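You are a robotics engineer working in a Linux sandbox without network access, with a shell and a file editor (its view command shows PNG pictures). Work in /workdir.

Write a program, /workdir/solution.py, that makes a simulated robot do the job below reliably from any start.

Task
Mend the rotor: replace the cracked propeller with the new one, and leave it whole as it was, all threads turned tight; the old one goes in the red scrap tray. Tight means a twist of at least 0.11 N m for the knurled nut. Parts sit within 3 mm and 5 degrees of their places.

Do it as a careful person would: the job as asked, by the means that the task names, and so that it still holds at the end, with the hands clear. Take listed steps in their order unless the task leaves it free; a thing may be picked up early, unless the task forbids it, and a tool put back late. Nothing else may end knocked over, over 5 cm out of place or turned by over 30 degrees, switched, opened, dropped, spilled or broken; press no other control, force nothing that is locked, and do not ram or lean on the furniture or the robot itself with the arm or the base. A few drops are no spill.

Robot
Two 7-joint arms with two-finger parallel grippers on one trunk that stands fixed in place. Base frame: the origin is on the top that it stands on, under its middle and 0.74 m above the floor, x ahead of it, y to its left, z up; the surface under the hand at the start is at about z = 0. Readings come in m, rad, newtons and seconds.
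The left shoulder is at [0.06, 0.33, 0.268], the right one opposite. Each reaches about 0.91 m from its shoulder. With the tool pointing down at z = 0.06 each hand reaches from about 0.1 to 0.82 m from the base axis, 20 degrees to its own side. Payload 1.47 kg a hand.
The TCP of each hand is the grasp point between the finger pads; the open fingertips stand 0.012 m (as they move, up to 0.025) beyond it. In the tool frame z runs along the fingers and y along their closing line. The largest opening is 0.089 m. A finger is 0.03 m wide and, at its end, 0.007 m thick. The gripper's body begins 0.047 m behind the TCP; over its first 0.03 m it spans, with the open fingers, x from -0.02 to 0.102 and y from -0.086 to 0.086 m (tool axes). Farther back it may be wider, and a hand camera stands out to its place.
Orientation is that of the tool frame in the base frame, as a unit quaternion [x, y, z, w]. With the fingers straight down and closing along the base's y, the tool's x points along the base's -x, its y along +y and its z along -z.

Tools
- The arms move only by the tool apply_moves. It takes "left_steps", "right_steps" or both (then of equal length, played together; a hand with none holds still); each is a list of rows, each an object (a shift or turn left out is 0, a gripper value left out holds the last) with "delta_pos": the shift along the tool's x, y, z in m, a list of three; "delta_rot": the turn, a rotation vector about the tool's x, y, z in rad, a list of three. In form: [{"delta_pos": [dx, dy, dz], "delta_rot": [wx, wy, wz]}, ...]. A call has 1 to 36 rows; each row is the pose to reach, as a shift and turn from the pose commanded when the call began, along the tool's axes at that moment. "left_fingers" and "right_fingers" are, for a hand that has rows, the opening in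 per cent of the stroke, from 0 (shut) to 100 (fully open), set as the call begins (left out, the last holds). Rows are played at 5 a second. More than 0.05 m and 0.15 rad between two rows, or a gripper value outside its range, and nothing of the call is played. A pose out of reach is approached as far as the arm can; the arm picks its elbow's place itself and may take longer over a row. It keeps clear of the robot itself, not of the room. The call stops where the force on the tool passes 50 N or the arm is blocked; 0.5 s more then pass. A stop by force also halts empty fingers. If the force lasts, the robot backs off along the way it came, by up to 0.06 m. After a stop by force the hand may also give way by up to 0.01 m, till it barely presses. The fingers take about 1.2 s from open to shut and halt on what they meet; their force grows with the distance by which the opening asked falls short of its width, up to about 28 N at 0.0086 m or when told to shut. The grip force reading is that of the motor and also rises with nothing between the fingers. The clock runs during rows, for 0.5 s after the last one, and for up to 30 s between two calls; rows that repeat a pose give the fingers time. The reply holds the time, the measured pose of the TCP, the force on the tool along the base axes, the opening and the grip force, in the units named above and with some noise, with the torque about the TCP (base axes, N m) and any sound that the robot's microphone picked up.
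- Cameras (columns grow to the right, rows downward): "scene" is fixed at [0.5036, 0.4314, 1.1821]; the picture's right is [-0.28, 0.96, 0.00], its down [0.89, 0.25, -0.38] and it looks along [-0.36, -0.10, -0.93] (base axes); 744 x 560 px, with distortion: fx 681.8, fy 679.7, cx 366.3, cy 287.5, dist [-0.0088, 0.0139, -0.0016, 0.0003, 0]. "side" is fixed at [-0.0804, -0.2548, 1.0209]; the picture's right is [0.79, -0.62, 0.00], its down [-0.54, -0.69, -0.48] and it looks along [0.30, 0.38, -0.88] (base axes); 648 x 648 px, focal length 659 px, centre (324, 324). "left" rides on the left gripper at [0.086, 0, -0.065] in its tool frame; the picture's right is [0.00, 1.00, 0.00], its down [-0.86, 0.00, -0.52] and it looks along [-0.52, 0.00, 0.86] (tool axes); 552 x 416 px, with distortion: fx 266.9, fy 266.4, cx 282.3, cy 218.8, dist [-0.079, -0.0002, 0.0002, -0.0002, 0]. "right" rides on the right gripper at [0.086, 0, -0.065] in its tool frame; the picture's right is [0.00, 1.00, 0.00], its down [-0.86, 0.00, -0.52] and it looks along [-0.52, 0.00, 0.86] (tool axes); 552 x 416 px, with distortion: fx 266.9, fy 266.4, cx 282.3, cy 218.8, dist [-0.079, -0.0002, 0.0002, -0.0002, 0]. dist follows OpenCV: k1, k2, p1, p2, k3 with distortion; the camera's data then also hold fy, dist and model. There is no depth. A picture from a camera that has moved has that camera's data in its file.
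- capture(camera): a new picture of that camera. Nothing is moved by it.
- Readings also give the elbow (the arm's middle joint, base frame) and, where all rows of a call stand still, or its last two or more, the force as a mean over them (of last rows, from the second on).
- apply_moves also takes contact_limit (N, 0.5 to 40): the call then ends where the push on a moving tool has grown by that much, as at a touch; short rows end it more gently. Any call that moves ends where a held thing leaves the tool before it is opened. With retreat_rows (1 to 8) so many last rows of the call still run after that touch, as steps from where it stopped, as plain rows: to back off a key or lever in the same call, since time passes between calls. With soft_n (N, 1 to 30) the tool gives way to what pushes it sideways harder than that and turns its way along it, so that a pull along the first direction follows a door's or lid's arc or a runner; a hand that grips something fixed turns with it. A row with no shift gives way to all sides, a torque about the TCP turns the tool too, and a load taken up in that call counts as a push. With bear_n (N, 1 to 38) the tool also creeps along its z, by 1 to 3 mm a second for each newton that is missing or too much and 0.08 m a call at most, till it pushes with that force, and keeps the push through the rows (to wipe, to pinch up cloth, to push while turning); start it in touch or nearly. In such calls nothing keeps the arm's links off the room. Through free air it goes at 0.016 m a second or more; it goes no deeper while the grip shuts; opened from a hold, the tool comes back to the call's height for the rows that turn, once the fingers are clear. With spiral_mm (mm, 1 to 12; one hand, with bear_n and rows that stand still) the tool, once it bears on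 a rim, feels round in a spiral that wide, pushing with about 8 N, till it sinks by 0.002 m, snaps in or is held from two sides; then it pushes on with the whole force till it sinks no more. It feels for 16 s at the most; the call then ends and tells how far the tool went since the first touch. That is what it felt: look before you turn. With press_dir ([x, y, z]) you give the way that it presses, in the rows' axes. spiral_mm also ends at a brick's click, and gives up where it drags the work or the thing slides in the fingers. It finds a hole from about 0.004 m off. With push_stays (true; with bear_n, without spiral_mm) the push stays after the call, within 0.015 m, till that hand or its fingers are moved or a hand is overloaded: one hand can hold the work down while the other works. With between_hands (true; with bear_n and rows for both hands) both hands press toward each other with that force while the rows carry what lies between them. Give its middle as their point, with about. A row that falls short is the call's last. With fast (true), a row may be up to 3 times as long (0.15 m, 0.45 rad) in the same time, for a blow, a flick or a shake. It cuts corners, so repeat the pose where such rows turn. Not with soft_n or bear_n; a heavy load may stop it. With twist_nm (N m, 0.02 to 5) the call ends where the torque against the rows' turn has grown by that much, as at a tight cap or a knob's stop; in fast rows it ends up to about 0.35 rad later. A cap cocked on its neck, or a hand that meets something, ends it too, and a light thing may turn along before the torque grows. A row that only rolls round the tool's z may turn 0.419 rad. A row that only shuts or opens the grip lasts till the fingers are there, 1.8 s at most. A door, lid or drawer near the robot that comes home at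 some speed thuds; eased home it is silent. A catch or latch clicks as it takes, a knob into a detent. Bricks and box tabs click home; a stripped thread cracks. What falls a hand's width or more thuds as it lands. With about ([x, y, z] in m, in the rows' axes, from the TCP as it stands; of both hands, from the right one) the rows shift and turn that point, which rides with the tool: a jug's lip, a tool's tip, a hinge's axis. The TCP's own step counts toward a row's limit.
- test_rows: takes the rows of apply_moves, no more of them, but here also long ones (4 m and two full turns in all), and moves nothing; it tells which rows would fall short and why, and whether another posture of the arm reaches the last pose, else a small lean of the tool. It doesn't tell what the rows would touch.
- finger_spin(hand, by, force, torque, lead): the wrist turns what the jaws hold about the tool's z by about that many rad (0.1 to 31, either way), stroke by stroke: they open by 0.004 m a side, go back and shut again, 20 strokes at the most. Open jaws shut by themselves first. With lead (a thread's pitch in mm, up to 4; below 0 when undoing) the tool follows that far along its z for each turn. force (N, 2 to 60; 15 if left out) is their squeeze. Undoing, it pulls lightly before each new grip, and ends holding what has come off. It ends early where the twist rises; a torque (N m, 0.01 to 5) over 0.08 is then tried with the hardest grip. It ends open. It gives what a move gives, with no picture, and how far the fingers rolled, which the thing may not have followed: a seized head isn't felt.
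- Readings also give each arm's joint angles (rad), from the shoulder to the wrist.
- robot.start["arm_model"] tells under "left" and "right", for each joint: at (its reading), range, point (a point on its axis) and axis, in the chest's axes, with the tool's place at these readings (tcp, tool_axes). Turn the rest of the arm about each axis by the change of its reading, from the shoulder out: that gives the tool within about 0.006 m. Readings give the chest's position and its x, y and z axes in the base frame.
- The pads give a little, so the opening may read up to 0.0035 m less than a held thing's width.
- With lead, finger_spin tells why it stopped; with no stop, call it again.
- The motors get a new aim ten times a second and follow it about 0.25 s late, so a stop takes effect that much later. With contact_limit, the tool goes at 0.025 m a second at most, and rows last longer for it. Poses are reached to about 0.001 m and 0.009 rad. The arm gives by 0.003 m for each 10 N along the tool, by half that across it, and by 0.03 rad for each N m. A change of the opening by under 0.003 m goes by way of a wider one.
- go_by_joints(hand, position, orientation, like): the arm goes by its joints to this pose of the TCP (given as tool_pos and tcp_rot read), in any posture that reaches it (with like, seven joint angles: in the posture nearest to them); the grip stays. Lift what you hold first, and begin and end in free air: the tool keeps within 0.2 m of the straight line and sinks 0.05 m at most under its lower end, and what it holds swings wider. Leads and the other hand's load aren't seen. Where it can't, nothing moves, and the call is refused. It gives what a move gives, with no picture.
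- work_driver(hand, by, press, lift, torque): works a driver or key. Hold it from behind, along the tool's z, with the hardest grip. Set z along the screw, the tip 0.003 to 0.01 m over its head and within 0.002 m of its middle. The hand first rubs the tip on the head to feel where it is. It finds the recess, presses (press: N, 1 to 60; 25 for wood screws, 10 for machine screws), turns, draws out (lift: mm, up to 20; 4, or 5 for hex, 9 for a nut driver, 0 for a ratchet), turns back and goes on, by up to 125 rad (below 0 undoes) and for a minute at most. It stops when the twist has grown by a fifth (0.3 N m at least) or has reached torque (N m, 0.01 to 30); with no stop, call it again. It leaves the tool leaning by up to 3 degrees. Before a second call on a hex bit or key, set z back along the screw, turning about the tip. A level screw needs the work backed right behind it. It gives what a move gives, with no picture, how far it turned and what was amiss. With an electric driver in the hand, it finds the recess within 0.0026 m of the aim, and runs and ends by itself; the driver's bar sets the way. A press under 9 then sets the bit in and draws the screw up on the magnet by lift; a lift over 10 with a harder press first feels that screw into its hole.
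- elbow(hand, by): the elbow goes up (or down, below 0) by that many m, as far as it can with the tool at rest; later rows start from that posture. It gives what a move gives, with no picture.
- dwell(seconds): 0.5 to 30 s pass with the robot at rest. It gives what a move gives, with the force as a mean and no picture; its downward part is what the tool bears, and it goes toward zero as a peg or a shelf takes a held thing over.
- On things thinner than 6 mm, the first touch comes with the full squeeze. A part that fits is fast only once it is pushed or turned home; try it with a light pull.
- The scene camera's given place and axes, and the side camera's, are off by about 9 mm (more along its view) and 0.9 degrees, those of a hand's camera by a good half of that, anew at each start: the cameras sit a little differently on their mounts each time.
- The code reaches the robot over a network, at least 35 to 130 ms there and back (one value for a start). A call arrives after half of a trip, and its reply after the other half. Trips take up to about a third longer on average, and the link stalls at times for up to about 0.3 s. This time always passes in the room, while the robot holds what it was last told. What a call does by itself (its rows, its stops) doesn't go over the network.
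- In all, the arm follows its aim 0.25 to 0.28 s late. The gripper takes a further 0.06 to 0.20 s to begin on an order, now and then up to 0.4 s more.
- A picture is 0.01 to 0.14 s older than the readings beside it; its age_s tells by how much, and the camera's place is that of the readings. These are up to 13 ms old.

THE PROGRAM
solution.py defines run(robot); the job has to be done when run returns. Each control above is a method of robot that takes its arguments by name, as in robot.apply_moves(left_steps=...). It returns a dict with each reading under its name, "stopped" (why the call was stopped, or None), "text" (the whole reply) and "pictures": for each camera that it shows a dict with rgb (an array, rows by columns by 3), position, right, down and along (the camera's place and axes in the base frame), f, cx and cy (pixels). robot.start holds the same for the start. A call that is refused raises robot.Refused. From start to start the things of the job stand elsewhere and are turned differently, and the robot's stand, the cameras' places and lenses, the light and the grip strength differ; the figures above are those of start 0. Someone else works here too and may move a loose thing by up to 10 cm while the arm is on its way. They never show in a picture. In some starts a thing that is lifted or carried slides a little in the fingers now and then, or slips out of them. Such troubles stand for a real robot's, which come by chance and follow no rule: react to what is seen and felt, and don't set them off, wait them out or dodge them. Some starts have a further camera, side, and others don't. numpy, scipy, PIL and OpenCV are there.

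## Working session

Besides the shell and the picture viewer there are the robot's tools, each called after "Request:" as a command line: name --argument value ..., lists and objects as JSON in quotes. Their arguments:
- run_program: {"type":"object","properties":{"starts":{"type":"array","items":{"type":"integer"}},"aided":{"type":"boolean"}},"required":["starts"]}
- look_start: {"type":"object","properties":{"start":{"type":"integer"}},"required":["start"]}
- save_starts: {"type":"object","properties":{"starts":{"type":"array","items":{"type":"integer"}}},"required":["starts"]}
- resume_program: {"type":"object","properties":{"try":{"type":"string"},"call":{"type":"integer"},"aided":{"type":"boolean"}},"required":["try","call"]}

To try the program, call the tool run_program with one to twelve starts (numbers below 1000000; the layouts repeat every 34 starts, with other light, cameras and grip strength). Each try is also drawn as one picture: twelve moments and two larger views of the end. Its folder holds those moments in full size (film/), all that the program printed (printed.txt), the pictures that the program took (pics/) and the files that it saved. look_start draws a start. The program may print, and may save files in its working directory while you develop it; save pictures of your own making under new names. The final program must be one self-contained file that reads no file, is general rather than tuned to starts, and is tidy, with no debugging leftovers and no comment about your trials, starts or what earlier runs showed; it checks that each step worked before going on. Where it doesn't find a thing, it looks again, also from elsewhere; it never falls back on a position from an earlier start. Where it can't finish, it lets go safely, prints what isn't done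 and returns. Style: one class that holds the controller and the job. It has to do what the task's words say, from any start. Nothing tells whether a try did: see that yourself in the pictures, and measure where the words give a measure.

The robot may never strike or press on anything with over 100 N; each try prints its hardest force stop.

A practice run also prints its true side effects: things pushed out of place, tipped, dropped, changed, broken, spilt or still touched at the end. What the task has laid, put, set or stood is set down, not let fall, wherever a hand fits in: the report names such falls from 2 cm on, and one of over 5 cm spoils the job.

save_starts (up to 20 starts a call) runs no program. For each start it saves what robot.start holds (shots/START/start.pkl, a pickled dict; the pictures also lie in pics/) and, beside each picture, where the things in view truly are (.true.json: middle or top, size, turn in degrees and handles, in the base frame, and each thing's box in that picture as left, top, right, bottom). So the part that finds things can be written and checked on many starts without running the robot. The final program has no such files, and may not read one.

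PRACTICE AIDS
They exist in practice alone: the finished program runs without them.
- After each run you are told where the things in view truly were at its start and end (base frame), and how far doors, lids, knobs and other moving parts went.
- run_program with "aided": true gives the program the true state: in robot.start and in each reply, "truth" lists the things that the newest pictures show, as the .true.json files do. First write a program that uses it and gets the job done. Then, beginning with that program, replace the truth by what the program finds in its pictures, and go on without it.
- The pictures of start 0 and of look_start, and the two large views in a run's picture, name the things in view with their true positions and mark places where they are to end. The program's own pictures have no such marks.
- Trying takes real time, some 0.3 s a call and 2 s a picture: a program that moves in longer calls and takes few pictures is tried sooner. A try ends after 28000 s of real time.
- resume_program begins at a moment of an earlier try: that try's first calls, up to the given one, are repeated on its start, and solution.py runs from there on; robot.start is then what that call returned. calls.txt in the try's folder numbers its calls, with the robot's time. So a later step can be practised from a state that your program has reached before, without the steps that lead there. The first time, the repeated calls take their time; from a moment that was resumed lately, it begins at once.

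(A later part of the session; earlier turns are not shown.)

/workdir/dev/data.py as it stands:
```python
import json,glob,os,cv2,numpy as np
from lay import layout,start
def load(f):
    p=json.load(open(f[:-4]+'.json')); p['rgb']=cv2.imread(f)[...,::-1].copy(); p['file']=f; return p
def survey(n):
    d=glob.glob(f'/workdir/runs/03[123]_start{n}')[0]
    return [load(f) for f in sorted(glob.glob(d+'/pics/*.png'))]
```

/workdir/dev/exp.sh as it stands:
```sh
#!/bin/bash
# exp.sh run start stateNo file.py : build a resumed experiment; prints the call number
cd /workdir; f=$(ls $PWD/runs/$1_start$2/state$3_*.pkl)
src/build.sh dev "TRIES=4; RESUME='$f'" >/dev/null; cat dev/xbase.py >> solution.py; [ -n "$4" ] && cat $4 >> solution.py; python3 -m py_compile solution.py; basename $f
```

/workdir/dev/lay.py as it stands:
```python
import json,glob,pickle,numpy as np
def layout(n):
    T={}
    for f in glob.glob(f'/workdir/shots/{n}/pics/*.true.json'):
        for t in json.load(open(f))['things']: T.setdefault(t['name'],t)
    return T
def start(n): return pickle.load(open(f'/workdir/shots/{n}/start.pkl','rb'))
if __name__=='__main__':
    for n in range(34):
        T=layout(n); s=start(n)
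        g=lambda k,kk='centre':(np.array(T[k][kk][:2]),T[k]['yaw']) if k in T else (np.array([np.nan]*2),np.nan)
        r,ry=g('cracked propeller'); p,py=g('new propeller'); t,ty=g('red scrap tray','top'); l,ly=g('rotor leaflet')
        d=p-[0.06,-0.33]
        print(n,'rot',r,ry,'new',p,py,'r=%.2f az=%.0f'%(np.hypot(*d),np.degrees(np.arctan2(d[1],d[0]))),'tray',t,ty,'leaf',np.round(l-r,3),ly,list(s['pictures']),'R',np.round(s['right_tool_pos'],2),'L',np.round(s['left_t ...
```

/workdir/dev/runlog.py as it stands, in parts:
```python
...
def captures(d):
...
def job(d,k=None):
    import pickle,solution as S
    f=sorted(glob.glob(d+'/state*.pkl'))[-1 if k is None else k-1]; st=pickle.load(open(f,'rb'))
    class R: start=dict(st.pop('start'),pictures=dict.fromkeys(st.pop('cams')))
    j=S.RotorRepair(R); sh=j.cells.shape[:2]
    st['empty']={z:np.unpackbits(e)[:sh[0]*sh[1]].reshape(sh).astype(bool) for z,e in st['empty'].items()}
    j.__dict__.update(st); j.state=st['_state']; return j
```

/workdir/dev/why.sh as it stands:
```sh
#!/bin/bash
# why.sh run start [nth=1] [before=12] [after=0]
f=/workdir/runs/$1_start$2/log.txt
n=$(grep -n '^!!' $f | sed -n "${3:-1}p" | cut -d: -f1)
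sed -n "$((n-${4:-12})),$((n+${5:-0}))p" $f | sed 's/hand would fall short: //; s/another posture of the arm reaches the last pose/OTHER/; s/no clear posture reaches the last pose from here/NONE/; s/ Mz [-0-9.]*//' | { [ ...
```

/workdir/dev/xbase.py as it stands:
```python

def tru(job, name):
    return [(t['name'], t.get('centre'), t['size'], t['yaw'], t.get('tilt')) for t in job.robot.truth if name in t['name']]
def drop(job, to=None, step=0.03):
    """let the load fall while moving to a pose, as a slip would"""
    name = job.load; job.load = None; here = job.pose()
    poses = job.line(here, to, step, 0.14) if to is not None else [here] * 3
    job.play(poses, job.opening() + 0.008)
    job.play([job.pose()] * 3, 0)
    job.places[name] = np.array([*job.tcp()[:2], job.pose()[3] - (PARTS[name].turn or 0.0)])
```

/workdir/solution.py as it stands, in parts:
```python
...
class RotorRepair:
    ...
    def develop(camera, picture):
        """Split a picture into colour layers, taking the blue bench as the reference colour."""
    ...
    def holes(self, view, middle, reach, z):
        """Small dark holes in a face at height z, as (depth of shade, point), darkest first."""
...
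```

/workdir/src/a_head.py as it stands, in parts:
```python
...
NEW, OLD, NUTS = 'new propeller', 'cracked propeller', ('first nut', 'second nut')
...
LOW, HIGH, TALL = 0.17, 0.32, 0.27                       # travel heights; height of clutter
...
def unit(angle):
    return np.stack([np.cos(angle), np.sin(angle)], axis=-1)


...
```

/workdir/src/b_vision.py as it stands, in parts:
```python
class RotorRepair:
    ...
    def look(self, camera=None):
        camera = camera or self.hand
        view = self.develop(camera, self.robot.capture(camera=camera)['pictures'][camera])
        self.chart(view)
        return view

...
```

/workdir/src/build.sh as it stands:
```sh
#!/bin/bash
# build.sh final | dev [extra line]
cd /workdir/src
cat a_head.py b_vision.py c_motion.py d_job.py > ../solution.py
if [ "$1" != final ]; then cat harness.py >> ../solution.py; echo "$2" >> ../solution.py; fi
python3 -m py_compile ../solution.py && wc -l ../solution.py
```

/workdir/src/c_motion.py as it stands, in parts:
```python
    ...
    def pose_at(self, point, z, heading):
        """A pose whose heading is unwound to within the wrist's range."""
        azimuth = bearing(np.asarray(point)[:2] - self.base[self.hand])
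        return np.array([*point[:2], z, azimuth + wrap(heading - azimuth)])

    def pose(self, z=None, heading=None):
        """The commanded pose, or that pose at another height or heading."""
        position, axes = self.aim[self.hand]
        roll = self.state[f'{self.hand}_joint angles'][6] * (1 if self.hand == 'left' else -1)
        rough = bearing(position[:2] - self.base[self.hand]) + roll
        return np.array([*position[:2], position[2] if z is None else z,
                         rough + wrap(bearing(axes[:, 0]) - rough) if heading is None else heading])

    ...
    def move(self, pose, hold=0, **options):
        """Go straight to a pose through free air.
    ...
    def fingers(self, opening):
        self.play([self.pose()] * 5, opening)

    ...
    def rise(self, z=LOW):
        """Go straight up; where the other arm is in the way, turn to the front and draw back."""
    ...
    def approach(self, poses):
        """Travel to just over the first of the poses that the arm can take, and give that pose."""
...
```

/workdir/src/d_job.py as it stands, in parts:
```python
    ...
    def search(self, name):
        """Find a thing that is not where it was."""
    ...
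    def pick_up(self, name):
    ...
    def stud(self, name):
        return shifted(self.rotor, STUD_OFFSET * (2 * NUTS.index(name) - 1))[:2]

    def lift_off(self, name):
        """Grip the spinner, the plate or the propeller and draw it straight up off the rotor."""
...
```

```bash
cd /workdir; W=170 dev/why.sh 042 32 1 22 22; echo ......; W=170 dev/why.sh 042 41 1 28 0; echo .....;  W=170 dev/why.sh 042 41 2 26 24
```

```text
   T knurled nut [0.245, 0.322, 0.073] -18.0 0;
   = measure right second nut [0.18   0.1609 0.015 ] -> [0.18   0.1613 0.015 ]
#493 t=880 R n=5 {'cl': 5} [0.1821, 0.1609, 0.0734] psi 1.1 F [-0.1, 0.3, -1.0] op 0.0395
#494 capture right
   T knurled nut [0.213, 0.199, 0.01] -108.0 0;
   = measure right second nut [0.18   0.1613 0.015 ] -> None
   = measure right second nut [0.126  0.2093 0.015 ] -> None
   = measure right second nut [0.13   0.1153 0.015 ] -> None
   = measure right second nut [0.146  0.2013 0.015 ] -> None
   = measure right second nut [0.228  0.0013 0.015 ] -> None
>> search second nut
#495 capture scene
#496 capture side
#497 t=882 R n=3  [0.1824, 0.1597, 0.1697] psi 1.1 F [-0.9, 0.2, 0.0] op 0.0395
#499 t=884 R n=4  [0.1816, 0.1606, 0.3194] psi 1.1 F [-0.6, -0.2, -0.3] op 0.0395
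#500 t=885 R n=3  [0.1817, 0.1608, 0.3192] psi 1.1 F [-0.1, -0.6, 0.7] op 0.0395
#501 capture right
   = measure right second nut [0.206  0.2013 0.015 ] -> [0.2116 0.2011 0.015 ]
   = measure right second nut [-0.04    0.2593  0.015 ] -> None
   = measure right second nut [ 0.092  -0.2647  0.015 ] -> None
   = measure right second nut [ 0.174  -0.2687  0.015 ] -> None
   = spot right second nut [0.18   0.1613 0.015 ] 0.4000 -> [0.7950,[0.206  0.2013 0.015 ]]
!! pick_up: RuntimeError the second nut was not where it had been
>> screw_on second nut
>> pick_up second nut
#502 t=886 R n=5 {'f': 44.94} [0.1817, 0.1608, 0.3193] psi 1.1 F [0.0, 0.5, 0.3] op 0.0395
#504 t=888 R n=1  [0.1939, 0.1804, 0.3195] psi 1.1 F [0.0, 0.8, -0.4] op 0.0395
#505 t=889 R n=4  [0.1956, 0.1807, 0.1704] psi 1.1 F [-0.2, -0.7, 0.4] op 0.0395
#506 t=890 R n=3  [0.2078, 0.2003, 0.1699] psi 1.1 F [-1.4, 0.5, 0.7] op 0.0395
#507 capture right
   = measure right second nut [0.206  0.2013 0.015 ] -> [0.2119 0.2005 0.015 ]
#508 t=895 R n=5 {'cl': 5} [0.2132, 0.2007, 0.0737] psi 1.1 F [-0.3, 0.6, 0.0] op 0.0395
#509 capture right
   = measure right second nut [0.2119 0.2005 0.015 ] -> None
   = measure right second nut [0.1639 0.1545 0.015 ] -> None
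   = measure right second nut [0.1539 0.2485 0.015 ] -> None
   = measure right second nut [0.1819 0.1645 0.015 ] -> None
   = measure right second nut [0.2599 0.0405 0.015 ] -> None
>> search second nut
#510 capture scene
#511 capture side
#512 t=898 R n=3  [0.2125, 0.1985, 0.1699] psi 1.1 F [0.0, 0.5, -0.2] op 0.0395
#514 t=900 R n=6  [0.2124, 0.2008, 0.3211] psi 1.1 F [0.7, -0.1, 0.0] op 0.0395
#515 capture right
......
   = measure right new propeller [ 0.1961 -0.1505  1.5851] 0.0884 -> [ 0.1971 -0.1451  1.602 ]
   = in_hand -> [0.001  0.0054]
   offset [5.397  1.1179] lift 0.0262
#305 t=539 R n=3  [0.1946, -0.1547, 0.1146] psi 91.0 F [1.0, 0.1, -0.2] op 0.026
#306 t=542 R n=34 {'cl': 4} [0.1952, -0.1549, 0.1009] psi 91.0 F [0.1, 1.5, 0.1] op 0.026 ['row 11: touch']
#307 t=551 R n=5 {'bear_n': 10, 'spiral_mm': 4} [0.1944, -0.1504, 0.0723] psi 89.8 F [1.0, -1.9, 0.6] op 0.026 ['went: [-0.0011, 0.0037, -0.0285]', 'row 5: it sank and be
#308 t=556 R n=24 {'cl': 25} [0.1945, -0.15, 0.1069] psi 89.9 F [-0.5, -1.0, -0.3] op 0.026
>> park [right]
   = free_places new propeller [right] -> [[ 0.32   -0.44    6.0351],[ 0.26   -0.48    6.0351],[ 0.3    -0.48    6.0351],[ 0.34   -0.48    6.0351],[ 0.38   -0.48    0.013
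#310 t=558 R n=3  [0.1954, -0.1511, 0.1709] psi 89.9 F [-0.6, 0.3, -0.1] op 0.026
#313 t=562 R n=4  [0.2614, -0.2198, 0.1698] psi 89.8 F [0.5, -0.2, -0.6] op 0.026
#314 t=563 R n=5  [0.2611, -0.2198, 0.3196] psi 89.8 F [1.0, 1.0, -0.4] op 0.026
#315 t=565 R n=7  [0.2899, -0.3293, 0.3202] psi 38.0 F [0.1, 0.5, -1.2] op 0.026
#317 t=568 R n=7  [0.3197, -0.4389, 0.3196] psi -14.3 F [0.0, 0.6, -0.5] op 0.026
#319 t=571 R n=7  [0.3209, -0.4402, 0.1689] psi -14.1 F [-0.2, 0.0, -0.6] op 0.026
>> lower 0.0000
#320 t=577 R n=5 {'cl': 4} [0.3189, -0.4402, 0.0383] psi -14.1 F [-1.3, -0.5, -0.7] op 0.026
#321 t=578 R n=18 {'cl': 3} [0.3199, -0.4389, 0.0346] psi -14.1 F [0.1, 0.1, -1.6] op 0.026 ['row 5: touch']
#322 t=580 R n=5 {'f': 49.44} [0.3199, -0.4389, 0.0345] psi -14.1 F [0.3, -0.5, -0.6] op 0.0438
#323 t=582 R n=3  [0.3184, -0.4394, 0.0685] psi -14.1 F [0.5, -0.5, 0.0] op 0.0438
#324 capture right
   T new propeller [0.319, -0.439, 0.007] -14.0 0;
   = hole_pair right [ 0.32   -0.44   -0.2481] 0.0130 0.0200 -> [[ 0.2984 -0.4329] [ 0.341  -0.4431]]
   = measure right new propeller [ 0.32   -0.44   -0.2481] -> [ 0.3197 -0.438  -0.2345]
#325 t=583 R n=3  [0.3192, -0.4398, 0.1695] psi -14.1 F [0.2, -0.1, 1.5] op 0.0438
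!! fit: RuntimeError the new propeller did not go home
.....
   = measure right plate [-0.0806 -0.1386 -1.5422] -> [-0.0807 -0.1386 -1.544 ]
>> grasp plate 0.0000
#369 t=651 R n=5 {'f': 0.0} [-0.0807, -0.1391, 0.0219] psi 1.5 F [0.1, -1.0, 0.4] op 0.0639
#370 t=653 R n=5  [-0.0794, -0.1395, 0.1696] psi 1.6 F [-0.4, 0.3, -0.8] op 0.0639
#372 t=654 R n=1  [-0.0983, -0.1598, 0.1687] psi 1.1 F [-0.2, -0.1, -0.4] op 0.0639
#374 t=657 R n=5  [0.049, -0.1538, 0.1698] psi 1.0 F [-0.9, 0.4, -0.2] op 0.0639
#376 t=660 R n=7  [0.1964, -0.1497, 0.1701] psi 1.1 F [-0.3, 0.6, -0.6] op 0.0639
#377 t=663 R n=4 {'cl': 4} [0.1961, -0.1479, 0.1114] psi 1.1 F [0.3, 0.1, 0.3] op 0.0639
#378 capture right
   T clamp plate [0.196, -0.148, 0.09] -89.0 0;
   = measure right plate [ 0.1961 -0.1479 -1.5559] 0.0895 -> [ 0.1997 -0.1469 -1.5375]
   = in_hand -> [0.0036 0.001 ]
   offset [ 3.575 -0.919] lift 0.0219
#379 t=664 R n=3  [0.1921, -0.1493, 0.1108] psi 1.1 F [1.0, 0.3, 0.7] op 0.0639
#380 t=668 R n=26 {'cl': 4} [0.1923, -0.1489, 0.0954] psi 1.1 F [-0.8, 0.3, 0.8] op 0.0639 ['row 12: touch']
#381 t=673 R n=5 {'bear_n': 10, 'spiral_mm': 4} [0.1952, -0.1497, 0.0798] psi 0.3 F [0.2, 0.5, 1.0] op 0.0639 ['went: [0.0025, -0.0013, -0.0158]', 'row 5: it sank and bea
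#382 t=678 R n=24 {'cl': 25} [0.1957, -0.1493, 0.1142] psi 0.3 F [-0.7, 0.6, -0.3] op 0.0639
>> park [right]
   = free_places plate [right] -> [[-0.08   -0.14   -1.5571],[ 0.28   -0.42   -1.0335],[ 0.38    0.1    -1.5571],[ 0.34    0.1    -0.2481],[ 0.32   -0.44   -1.5571]]
#384 t=680 R n=2  [0.1961, -0.1502, 0.1699] psi 0.3 F [-0.6, 0.5, -0.8] op 0.0639
#387 t=683 R n=5  [0.048, -0.156, 0.1707] psi 0.3 F [-0.4, 0.5, -0.2] op 0.0639
#389 t=685 R n=5  [0.048, -0.1559, 0.1708] psi 0.3 F [-0.2, 0.5, 0.0] op 0.0003 ['row 1: the held thing left the tool; c=m']
!! park: RuntimeError the plate slipped out of the fingers
>> fit plate
#391 t=687 R n=3  [0.1405, -0.0992, 0.1713] psi 0.3 F [-0.5, -0.1, -0.6] op 0.0003
#392 t=688 R n=3  [0.1402, -0.0982, 0.2842] psi 0.3 F [0.0, 0.2, 0.4] op 0.0003
#393 t=690 R n=3  [0.1389, -0.0993, 0.399] psi 0.3 F [0.1, 0.3, -0.3] op 0.0003
#394 t=691 R n=4  [0.2694, -0.1366, 0.4003] psi 5.0 F [-0.5, 0.5, 0.3] op 0.0003
#396 t=694 R n=4  [0.3967, -0.1769, 0.3995] psi 9.4 F [-0.2, -0.1, -0.5] op 0.0003
#398 t=697 R n=6  [0.5248, -0.2147, 0.4] psi 14.3 F [0.5, -0.5, 1.0] op 0.0003
#399 t=700 go_byL n=0  [0.5006, -0.0152, 0.419] psi -179.9 F [0.3, 0.8, 0.5] op 0.089
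>> pick_up plate
#400 t=702 L n=5 {'f': 89.89} [0.5005, -0.0153, 0.4191] psi 180.0 F [-0.8, 0.3, 1.3] op 0.08
#401 test_rows ['left row 5, 6 (row 5: the arm would meet the other arm; short by 0.004 m and 0.0 rad; OTHER)']
#402 test_rows ['left row 5, 6, 7 (row 5: the arm would meet the other arm; short by 0.049 m and 0.0 rad; OTHER)']
#403 test_rows ['left row 5, 6 (row 5: the arm would meet the other arm; short by 0.005 m and 0.0 rad; OTHER)']
#404 test_rows ['left row 5, 6, 7 (row 5: the arm would meet the other arm; short by 0.047 m and 0.0 rad; OTHER)']
#405 test_rows ['left row 6, 7 (row 6: the arm would meet the other arm; short by 0.007 m and 0.0 rad; OTHER)']
#406 test_rows ['left row 6, 7, 8 (row 6: the arm would meet the other arm; short by 0.049 m and 0.0 rad; OTHER)']
#407 test_rows ['left row 6, 7 (row 6: the arm would meet the other arm; short by 0.005 m and 0.0 rad; OTHER)']
#408 test_rows ['left row 6, 7, 8 (row 6: the arm would meet the other arm; short by 0.047 m and 0.0 rad; OTHER)']
!! pick_up: RuntimeError the left arm cannot get to where it is needed
>> fit plate
```

```bash
cd /workdir; cat > dev/s2.py <<'E'
import re,glob,numpy as np,collections
np.set_printoptions(precision=1,suppress=True,linewidth=200)
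num=lambda s:np.array(s.replace(',',' ').split(),float)
R=collections.defaultdict(list)
for f in sorted(glob.glob('/workdir/runs/04[02]_*/log.txt')+glob.glob('/workdir/runs/037_*/log.txt')):
    L=open(f).read().split('\n'); e0=None
    for i,l in enumerate(L):
        m=re.search(r'= measure \w+ (.*?) \[.*-> \[(.*)\]',l)
        if m: place=num(m.group(2)); nm=m.group(1)
        if l.startswith('>> grasp'):
            m=re.search(r'\} \[(.*?)\] psi (\S+)',L[i+1]); p=num(m.group(1)); h=np.radians(float(m.group(2)))
            e0=((place[:2]-p[:2])@[np.cos(h),np.sin(h)]*1000, ) if l.endswith('0.0000') else None; name=l[9:-7]
        if l.startswith('   offset') and e0 and name!='spinner':
            e1=num(re.search(r'\[(.*)\]',l).group(1))
            R[name.split()[-1]].append((e0[0],e1[0],e1[1],e1[0]-e0[0]))
            if abs(e1[0]-e0[0])>1.5: print(f[14:-8],name,np.array(R[name.split()[-1]][-1]))
for k,v in R.items():
    v=np.array(v); v=v[np.abs(v[:,3])<2.5]; print(k,len(v),v.mean(0).round(2).tolist(),v.std(0).round(2).tolist())
E
python3 dev/s2.py; W=230 dev/why.sh 042 57 1 6 8
```

```text
037_start10 first nut [0.5 2.5 0.3 2.1]
037_start10 second nut [0.7 2.5 0.2 1.7]
037_start15 cracked propeller [0.9 3.2 0.1 2.3]
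037_start15 new propeller [11.8 13.4 -1.2  1.7]
037_start16 cracked propeller [-0.7  5.1  0.8  5.8]
037_start16 cracked propeller [-0.7  5.2  1.   5.9]
037_start19 cracked propeller [0.  2.4 0.1 2.3]
037_start23 first nut [ 0.8 -2.7 -0.9 -3.5]
037_start29 cracked propeller [ 0.6  4.1 -0.3  3.5]
037_start29 plate [-2.2  1.4 -0.2  3.6]
037_start3 plate [-1.1  0.4  1.   1.5]
037_start33 second nut [-1.7  0.1 -0.9  1.8]
040_start11 new propeller [ 0.8 -1.1  0.  -1.9]
040_start12 plate [-0.8  1.6  0.2  2.4]
040_start13 plate [-0.4 -3.2 -0.4 -2.8]
040_start14 plate [ 0.  -2.5 -0.3 -2.5]
040_start17 plate [-1.9  0.8 -0.2  2.7]
040_start18 first nut [-0.2  2.2 -0.4  2.4]
040_start2 first nut [ 0.7 -1.   0.6 -1.6]
040_start20 first nut [ 0.4 -1.8  0.1 -2.2]
040_start20 second nut [-0.2 -1.8 -0.1 -1.6]
040_start21 plate [-0.1  2.2 -0.   2.3]
040_start8 plate [1.8 3.8 0.6 2. ]
040_start8 first nut [ 0.4 -1.4  0.6 -1.8]
042_start25 plate [-1.1  2.2  0.8  3.3]
042_start25 first nut [ 0.6 -1.3  0.6 -1.9]
042_start25 second nut [ 1.1 -0.7  0.8 -1.8]
042_start30 new propeller [ 0.4  2.6 -0.7  2.2]
042_start32 new propeller [-0.3  1.4 -0.5  1.8]
042_start41 new propeller [0.4 5.4 1.1 5. ]
042_start41 plate [ 0.   3.6 -0.9  3.6]
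042_start43 new propeller [-0.1  1.5 -0.7  1.6]
042_start43 second nut [-0.2  1.7 -0.4  1.9]
042_start61 plate [-0.8  2.1 -1.1  2.9]
propeller 44 [0.87, 1.32, -0.1, 0.45] [3.56, 3.78, 0.69, 0.91]
plate 25 [-0.36, -0.17, -0.19, 0.19] [0.84, 1.5, 0.71, 1.12]
nut 60 [-0.2, -0.15, -0.13, 0.04] [0.99, 1.28, 0.69, 1.1]
#267 test_rows ['right row 6, 7 (row 6: the arm would meet the other arm; short by 0.069 m and 0.0 rad; NONE; it does with the tool turned by [0.0, 0.262, 0.0] rad about the base axes)']
#268 test_rows ['right row 6, 7 (row 6: the arm would meet the other arm; short by 0.067 m and 0.0 rad; NONE; it does with the tool turned by [0.0, 0.262, 0.0] rad about the base axes)']
#270 t=489 R n=5  [0.3189, 0.0776, 0.1693] psi 127.1 F [-1.1, 0.5, 0.2] op 0.0442
#271 t=491 R n=4  [0.2569, 0.1853, 0.1692] psi 108.6 F [0.6, -0.7, 0.1] op 0.0442
#272 t=493 R n=6  [0.1949, 0.2944, 0.1688] psi 89.6 F [0.5, 0.4, -0.3] op 0.0442
#273 t=496 R n=3 {'cl': 5} [0.195, 0.2942, 0.115] psi 89.6 F [-1.0, 0.2, -0.4] op 0.0442 ["right hand out of reach, approached as far as the arm can: row 2 (row 2: the arm would meet the robot's body; short by 0.009 m and 0.0 rad)
!! lift_off: RuntimeError the arm was stopped on its way
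>> take_off cracked propeller
>> lift_off cracked propeller
#275 t=496 R n=2  [0.1945, 0.2947, 0.1359] psi 89.6 F [-0.3, -0.1, -0.1] op 0.0442 ['right hand out of reach, approached as far as the arm can: row 1 (row 1: the arm would meet the other arm; short by 0.006 m and 0.0 rad)']
#276 t=498 R n=2  [0.1863, 0.2547, 0.1696] psi 89.6 F [0.3, 0.1, 0.2] op 0.0442
#277 t=499 R n=5 {'f': 49.44} [0.187, 0.2557, 0.1693] psi 89.6 F [0.9, -0.2, -0.6] op 0.0442
#278 test_rows ['right row 6 (row 6: the arm would meet the other arm; short by 0.092 m and 0.0 rad; NONE; it does with the tool turned by [0.0, 0.262, 0.0] rad about the base axes)']
#279 test_rows ['right row 6 (row 6: the arm would meet the other arm; short by 0.092 m and 0.0 rad; NONE; it does with the tool turned by [0.0, 0.262, 0.0] rad about the base axes)']
#280 test_rows ['right row 6 (row 6: the arm would meet the other arm; short by 0.091 m and 0.0 rad; NONE; it does with the tool turned by [0.0, 0.262, 0.0] rad about the base axes)']
```

```bash
cd /workdir; cat >> dev/xbase.py <<'E'
def report(job, key):
    job.look('scene'); a = tru(job, key); job.look('side'); a += tru(job, key); job.look(); a += tru(job, key)
    a = {str(t[1]): t for t in a}
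    print(key, [(t[1], t[3], t[4]) for t in a.values()])
    return list(a.values())
E
cat > /tmp/x.py <<'E'
def EXPERIMENT(job):
    r=job.robot.capture(camera='right'); print([k for k in r if 'right' in k][:4], r.get('stopped'))
    # spinner: several drops in motion over the bench
    rng=np.random.default_rng(3)
    for i in range(5):
        job.pick_up('spinner')
        job.approach([job.pose_at(np.array([0.38,0.14]),LOW,0.3)])
        d=unit(rng.uniform(-2.5,-0.5))*0.06
        drop(job, job.pose()+[*d,0,0.2]); job.fingers(0.05)
        t=report(job,'spinner')[0]; job.places['spinner'][:2]=t[1][:2]
        if t[4]: break
    for name,z in zip(NUTS,(0.17,0.125)):
        job.pick_up(name)
        job.approach([job.pose_at(job.stud(name),LOW,0.3)]); job.move(job.pose(z)); drop(job); job.fingers(0.04); job.rise()
        report(job,'nut')
    job.lift_off('plate'); drop(job, job.pose(LOW)); job.fingers(0.08); report(job,'plate')
E
dev/exp.sh 040 8 07 /tmp/x.py
```

```text
state07_213.pkl
```

Request:
resume_program --try "040_start8" --call 213 --aided true

```text
start 8: the program ran to its end; ended at 616 s after 161 calls; force stops 0; side effects: none; picture: runs/043_start8/film.png
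truly, at the start (base frame, m): new propeller middle [0.243, -0.012, 0.007], turned -175.0 degrees; clamp plate middle [0.245, 0.3, 0.059], turned -90.0 degrees; spinner middle [0.245, 0.3, 0.091], turned -90.0 degrees; cracked propeller middle [0.245, 0.3, 0.049], turned -90.0 degrees; red scrap tray top [0.281, 0.692, 0.004], turned -103.0 degrees; rotor leaflet middle [0.552, 0.308, 0.133], turned -79.0 degrees
truly, at the end (base frame, m): new propeller middle [0.243, -0.012, 0.007], turned -175.0 degrees; clamp plate middle [0.297, 0.305, 0.042], turned -128.0 degrees; knurled nut middle [0.324, 0.608, 0.011], turned 139.0 degrees; knurled nut middle [0.26, 0.257, 0.019], turned -147.0 degrees; spinner middle [0.412, 0.088, 0.046], turned 1.0 degrees; cracked propeller middle [0.245, 0.3, 0.049], turned -90.0 degrees; red scrap tray top [0.281, 0.692, 0.004], turned -103.0 degrees; rotor leaflet middle [0.552, 0.308, 0.133], turned -79.0 degrees; scrap tray middle [0.281, 0.692, 0.015], turned -103.0 degrees
[] None
spinner [([0.361, 0.12, 0.028], -61.0, 0)]
spinner [([0.364, 0.111, 0.028], -64.0, 0)]
spinner [([0.411, 0.097, 0.028], -60.0, 0)]
spinner [([0.412, 0.088, 0.046], 1.0, 53)]
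nut [([0.245, 0.322, 0.079], -80.0, 0), ([0.301, 0.079, 0.01], -19.0, 0)]
nut [([0.245, 0.322, 0.079], -80.0, 0), ([0.26, 0.257, 0.019], -147.0, 90)]
plate [([0.297, 0.305, 0.042], -128.0, 171)]
calls 374 sim 615 real 199 cpu 14
```

```bash
cd /workdir; python3 - <<'E'
import sys; sys.path.insert(0,'dev')
from runlog import *
import cv2
cs=captures('runs/043_start8')
idx=[i for i,c in enumerate(cs) if c['cam']=='scene']
ims=[cv2.imread(cs[i+2]['file']) for i in idx[3:]]
ims+= [cv2.resize(cv2.imread(cs[idx[-1]+k]['file'])[a:a+277,b:b+368],(552,416)) for k,a,b in ((0,240,150),(1,130,100))]
cv2.imwrite('/tmp/a.png',np.vstack([np.hstack(ims[i:i+3]) for i in (0,3)]))
E
```

```text
(no output)
```

View /tmp/a.png

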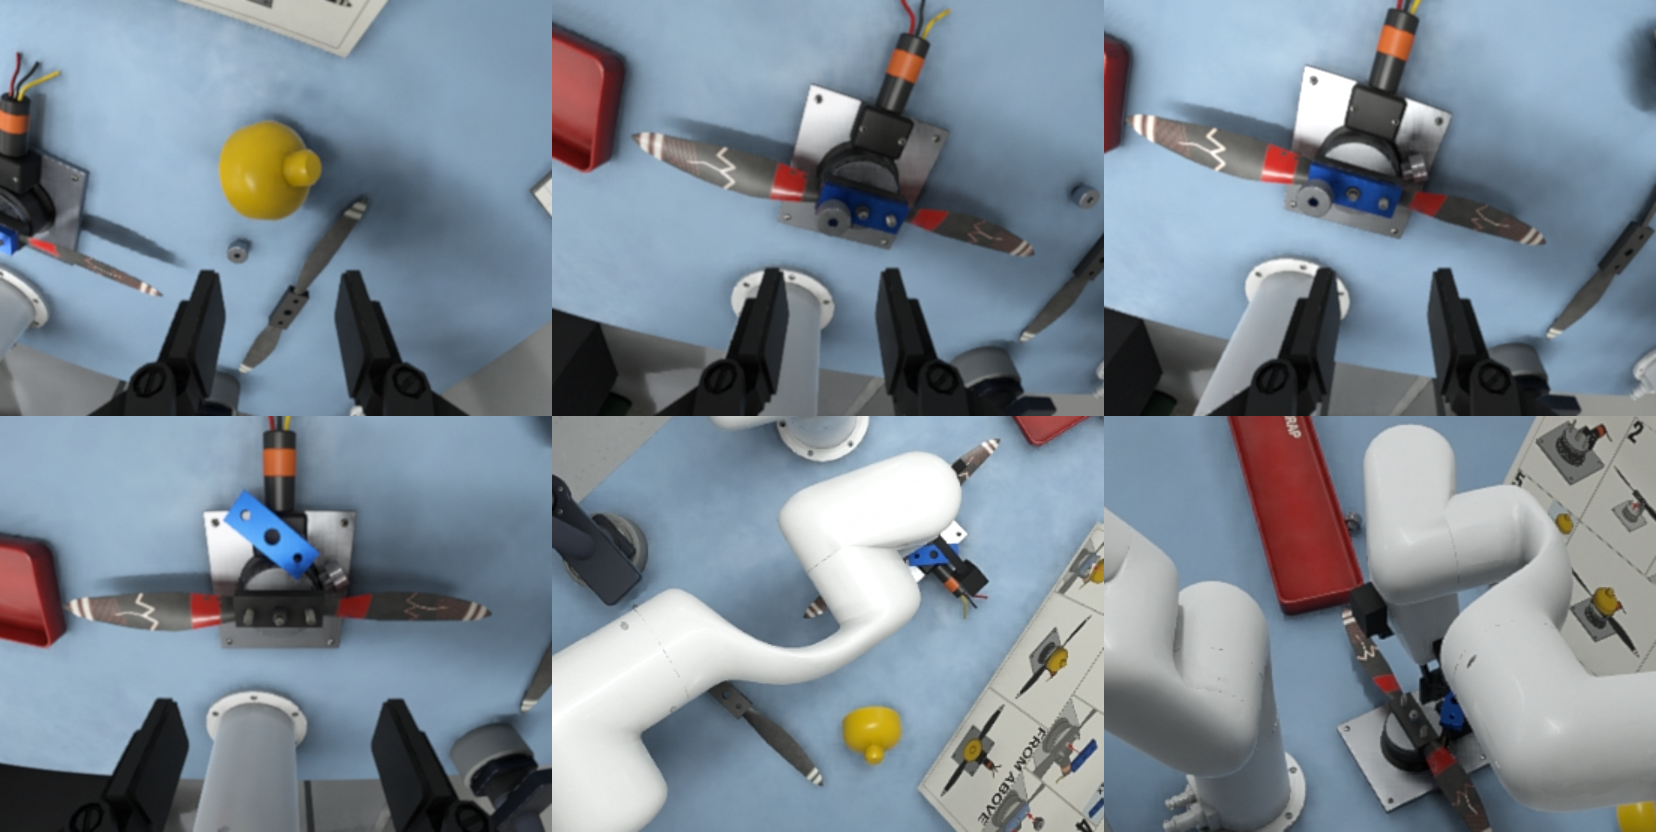

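```bash
cd /workdir; src/build.sh dev >/dev/null; cat > /tmp/t.py <<'E'
import sys; sys.path.insert(0,'/workdir/dev')
from runlog import *
from lay import start
from scipy.spatial.transform import Rotation as R
np.set_printoptions(precision=4,suppress=True,linewidth=200)
for n in range(4):
    s=start(n); p=s['pictures']['right']; print(R.from_quat(s['right_tcp_rot']).inv().apply(np.array(p['position'])-s['right_tool_pos']))
import solution as S
j=job('/workdir/runs/042_start24'); j.mount.pop('left',0)
for c in captures('/workdir/runs/042_start24'):
    if 295<=c['call']<=307 and c['cam']=='left':
        v=j.develop('left',load(c['file'])); print(c['call'],[(round(s,2),(1000*(p-[0.4231,0.0626])).round().astype(int).tolist()) for s,p in j.holes(v,np.array([0.4231,0.0626]),0.042,0.013)])
E
cd /tmp && python3 t.py
```

```text
[ 0.0854 -0.0002 -0.0658]
[ 0.0869  0.0009 -0.0656]
[ 0.086  -0.0007 -0.0656]
[ 0.086  -0.0011 -0.0656]Traceback (most recent call last):
  File "/tmp/t.py", line 9, in <module>
    j=job('/workdir/runs/042_start24'); j.mount.pop('left',0)
  File "/workdir/dev/runlog.py", line 25, in job
    j=S.RotorRepair(R); sh=j.cells.shape[:2]
  File "/workdir/solution.py", line 115, in __init__
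    self.setbacks = (RuntimeError, robot.Refused)
                                   ^^^^^^^^^^^^^
AttributeError: type object 'R' has no attribute 'Refused'
```

```bash
cd /workdir; ls; wc -l src/*; cat src/build.sh; cat src/a_head.py
```

```text
__pycache__
dev
pics
runs
shots
solution.py
src
start0
  109 src/a_head.py
  236 src/b_vision.py
    6 src/build.sh
  308 src/c_motion.py
  491 src/d_job.py
   88 src/harness.py
 1238 total
#!/bin/bash
# build.sh final | dev [extra line]
cd /workdir/src
cat a_head.py b_vision.py c_motion.py d_job.py > ../solution.py
if [ "$1" != final ]; then cat harness.py >> ../solution.py; echo "$2" >> ../solution.py; fi
python3 -m py_compile ../solution.py && wc -l ../solution.py
"""Replace the cracked propeller of a rotor and lay the old one in the scrap tray.

A place is (x, y, yaw) in the base frame. The hands always point straight down, so a pose
is (x, y, z, heading), the heading being the way from the TCP to the hand's camera.
"""
from contextlib import suppress
from itertools import permutations, product
from types import SimpleNamespace as Record

import cv2
import numpy as np
from scipy.optimize import least_squares
from scipy.spatial.transform import Rotation

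# grip: TCP height over the part's underside; span: its width between the fingers;
# gape: the opening that goes round it; turn: heading less yaw (None for a round part);
# seat: height of its underside on the rotor; waist: height of its outline's middle.
PROPELLER = Record(length=0.34, width=0.028, height=0.013, colour='slim', waist=0.007,
                   grip=0.0267, span=0.026, gape=0.044, turn=0.0, seat=0.042, approaches=(np.pi / 2, -np.pi / 2))
PLATE = Record(length=0.064, width=0.024, height=0.008, colour='blue', waist=0.004,
               grip=0.0217, span=0.064, gape=0.08, turn=np.pi / 2, seat=0.055, approaches=(0.0,))
NUT = Record(length=0.022, width=0.022, height=0.019, colour='slim', waist=0.011,
             grip=0.033, span=0.022, gape=0.04, turn=None, seat=0.0635)
SPINNER = Record(length=0.074, width=0.074, height=0.055, colour='yellow', waist=0.016,
                 grip=0.066, span=0.024, gape=0.054, turn=None, seat=0.064, approaches=(0.09,))
TRAY = Record(length=0.37, width=0.1, height=0.03, colour='red', waist=0.015,
              turn=0.0, floor=0.004, wall=0.004)
NEW, OLD, NUTS = 'new propeller', 'cracked propeller', ('first nut', 'second nut')
PARTS = {NEW: PROPELLER, OLD: PROPELLER, 'plate': PLATE, NUTS[0]: NUT, NUTS[1]: NUT,
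         'spinner': SPINNER, 'tray': TRAY}

STUD_OFFSET, STUD_TOP, PIN_TOP = 0.022, 0.0703, 0.0745
CABLE = (0.29, 0.036, 0.045)                             # length, width, height, across the blades
ROTOR_SHAPE = ((0.12, 0.12, 0.02), (0.34, 0.036, 0.056), (0.07, 0.05, 0.09))
NUT_GRIP = 0.102                                         # TCP height that clears the centre pin
NUT_GAPE = 0.0303                                        # opening that clears the other nut
THREAD = 6 * 2 * np.pi                                   # from a nut's first bite to its seat
TIGHT = (0.16, 0.16, 0.16, 0.145, 0.13)                  # N m to try; 0.11 is asked for
SLIDE = 0.014                                            # how far a load can slide down unlost

MAST = np.zeros(2)                                       # where the trunk stands on the bench
ARM = 0.65                                               # from the shoulder to the wrist
STROKE = 0.089                                           # widest opening
LOW, HIGH, TALL = 0.17, 0.32, 0.27                       # travel heights; height of clutter
MAP_MIDDLE, MAP_REACH, MAP_CELL = np.array([0.3, 0.0]), 1.0, 0.005
PARKED = (0.5, -0.6, -1.6, 1.5, 0.0, 1.3, 0.0)           # joints: leaning away behind the bench
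UPRIGHT = (0.9, -0.3, 0.0, 0.9, 0.0, 0.7, 0.0)           # joints: straight up over its own base
TRIES = 8


def unit(angle):
    return np.stack([np.cos(angle), np.sin(angle)], axis=-1)


def bearing(vector):
    return np.arctan2(vector[..., 1], vector[..., 0])


def wrap(angle, period=2 * np.pi):
    return (angle + period / 2) % period - period / 2


def distance(a, b):
    return np.linalg.norm(np.asarray(a)[..., :2] - np.asarray(b)[..., :2], axis=-1)


def apart(a, b):
    """How far apart two poses are, a turn counting as a shift of the hand's rim."""
    return np.linalg.norm((a - b) * [1, 1, 1, 0.15], axis=-1)


def shifted(place, along, across=0.0):
    """The place moved along and across its own yaw."""
    return np.array([*(place[:2] + along * unit(place[2]) + across * unit(place[2] + np.pi / 2)),
                     place[2]])


def within(points, place, length, width):
    """Which points lie in the rectangle at the place."""
    offset = points - place[:2]
    return ((np.abs(offset @ unit(place[2])) <= length / 2)
            & (np.abs(offset @ unit(place[2] + np.pi / 2)) <= width / 2))


def grid(middle, reach, cell):
    """Points of a square grid, indexed by x and then by y."""
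    steps = np.arange(-round(reach / cell), round(reach / cell) + 1) * cell
    return np.stack(np.meshgrid(middle[0] + steps, middle[1] + steps, indexing='ij'), axis=-1)


def disc(radius, cell):
    return (distance(grid((0, 0), radius, cell), (0, 0)) <= radius + cell / 4).astype(np.uint8)


def ring(radius, cell):
    return disc(radius, cell) & (distance(grid((0, 0), radius, cell), (0, 0)) > 0.87 * radius)


def on_map(layer, points):
    """The values of a map of the bench at points."""
    cells = np.clip(np.rint((points - MAP_MIDDLE + MAP_REACH) / MAP_CELL).astype(int), 0, len(layer) - 1)
    return layer[cells[..., 0], cells[..., 1]]


def pointing_down(heading):
    cos, sin = unit(heading)
    return np.array([[cos, sin, 0], [sin, -cos, 0], [0, 0, -1.0]])
```

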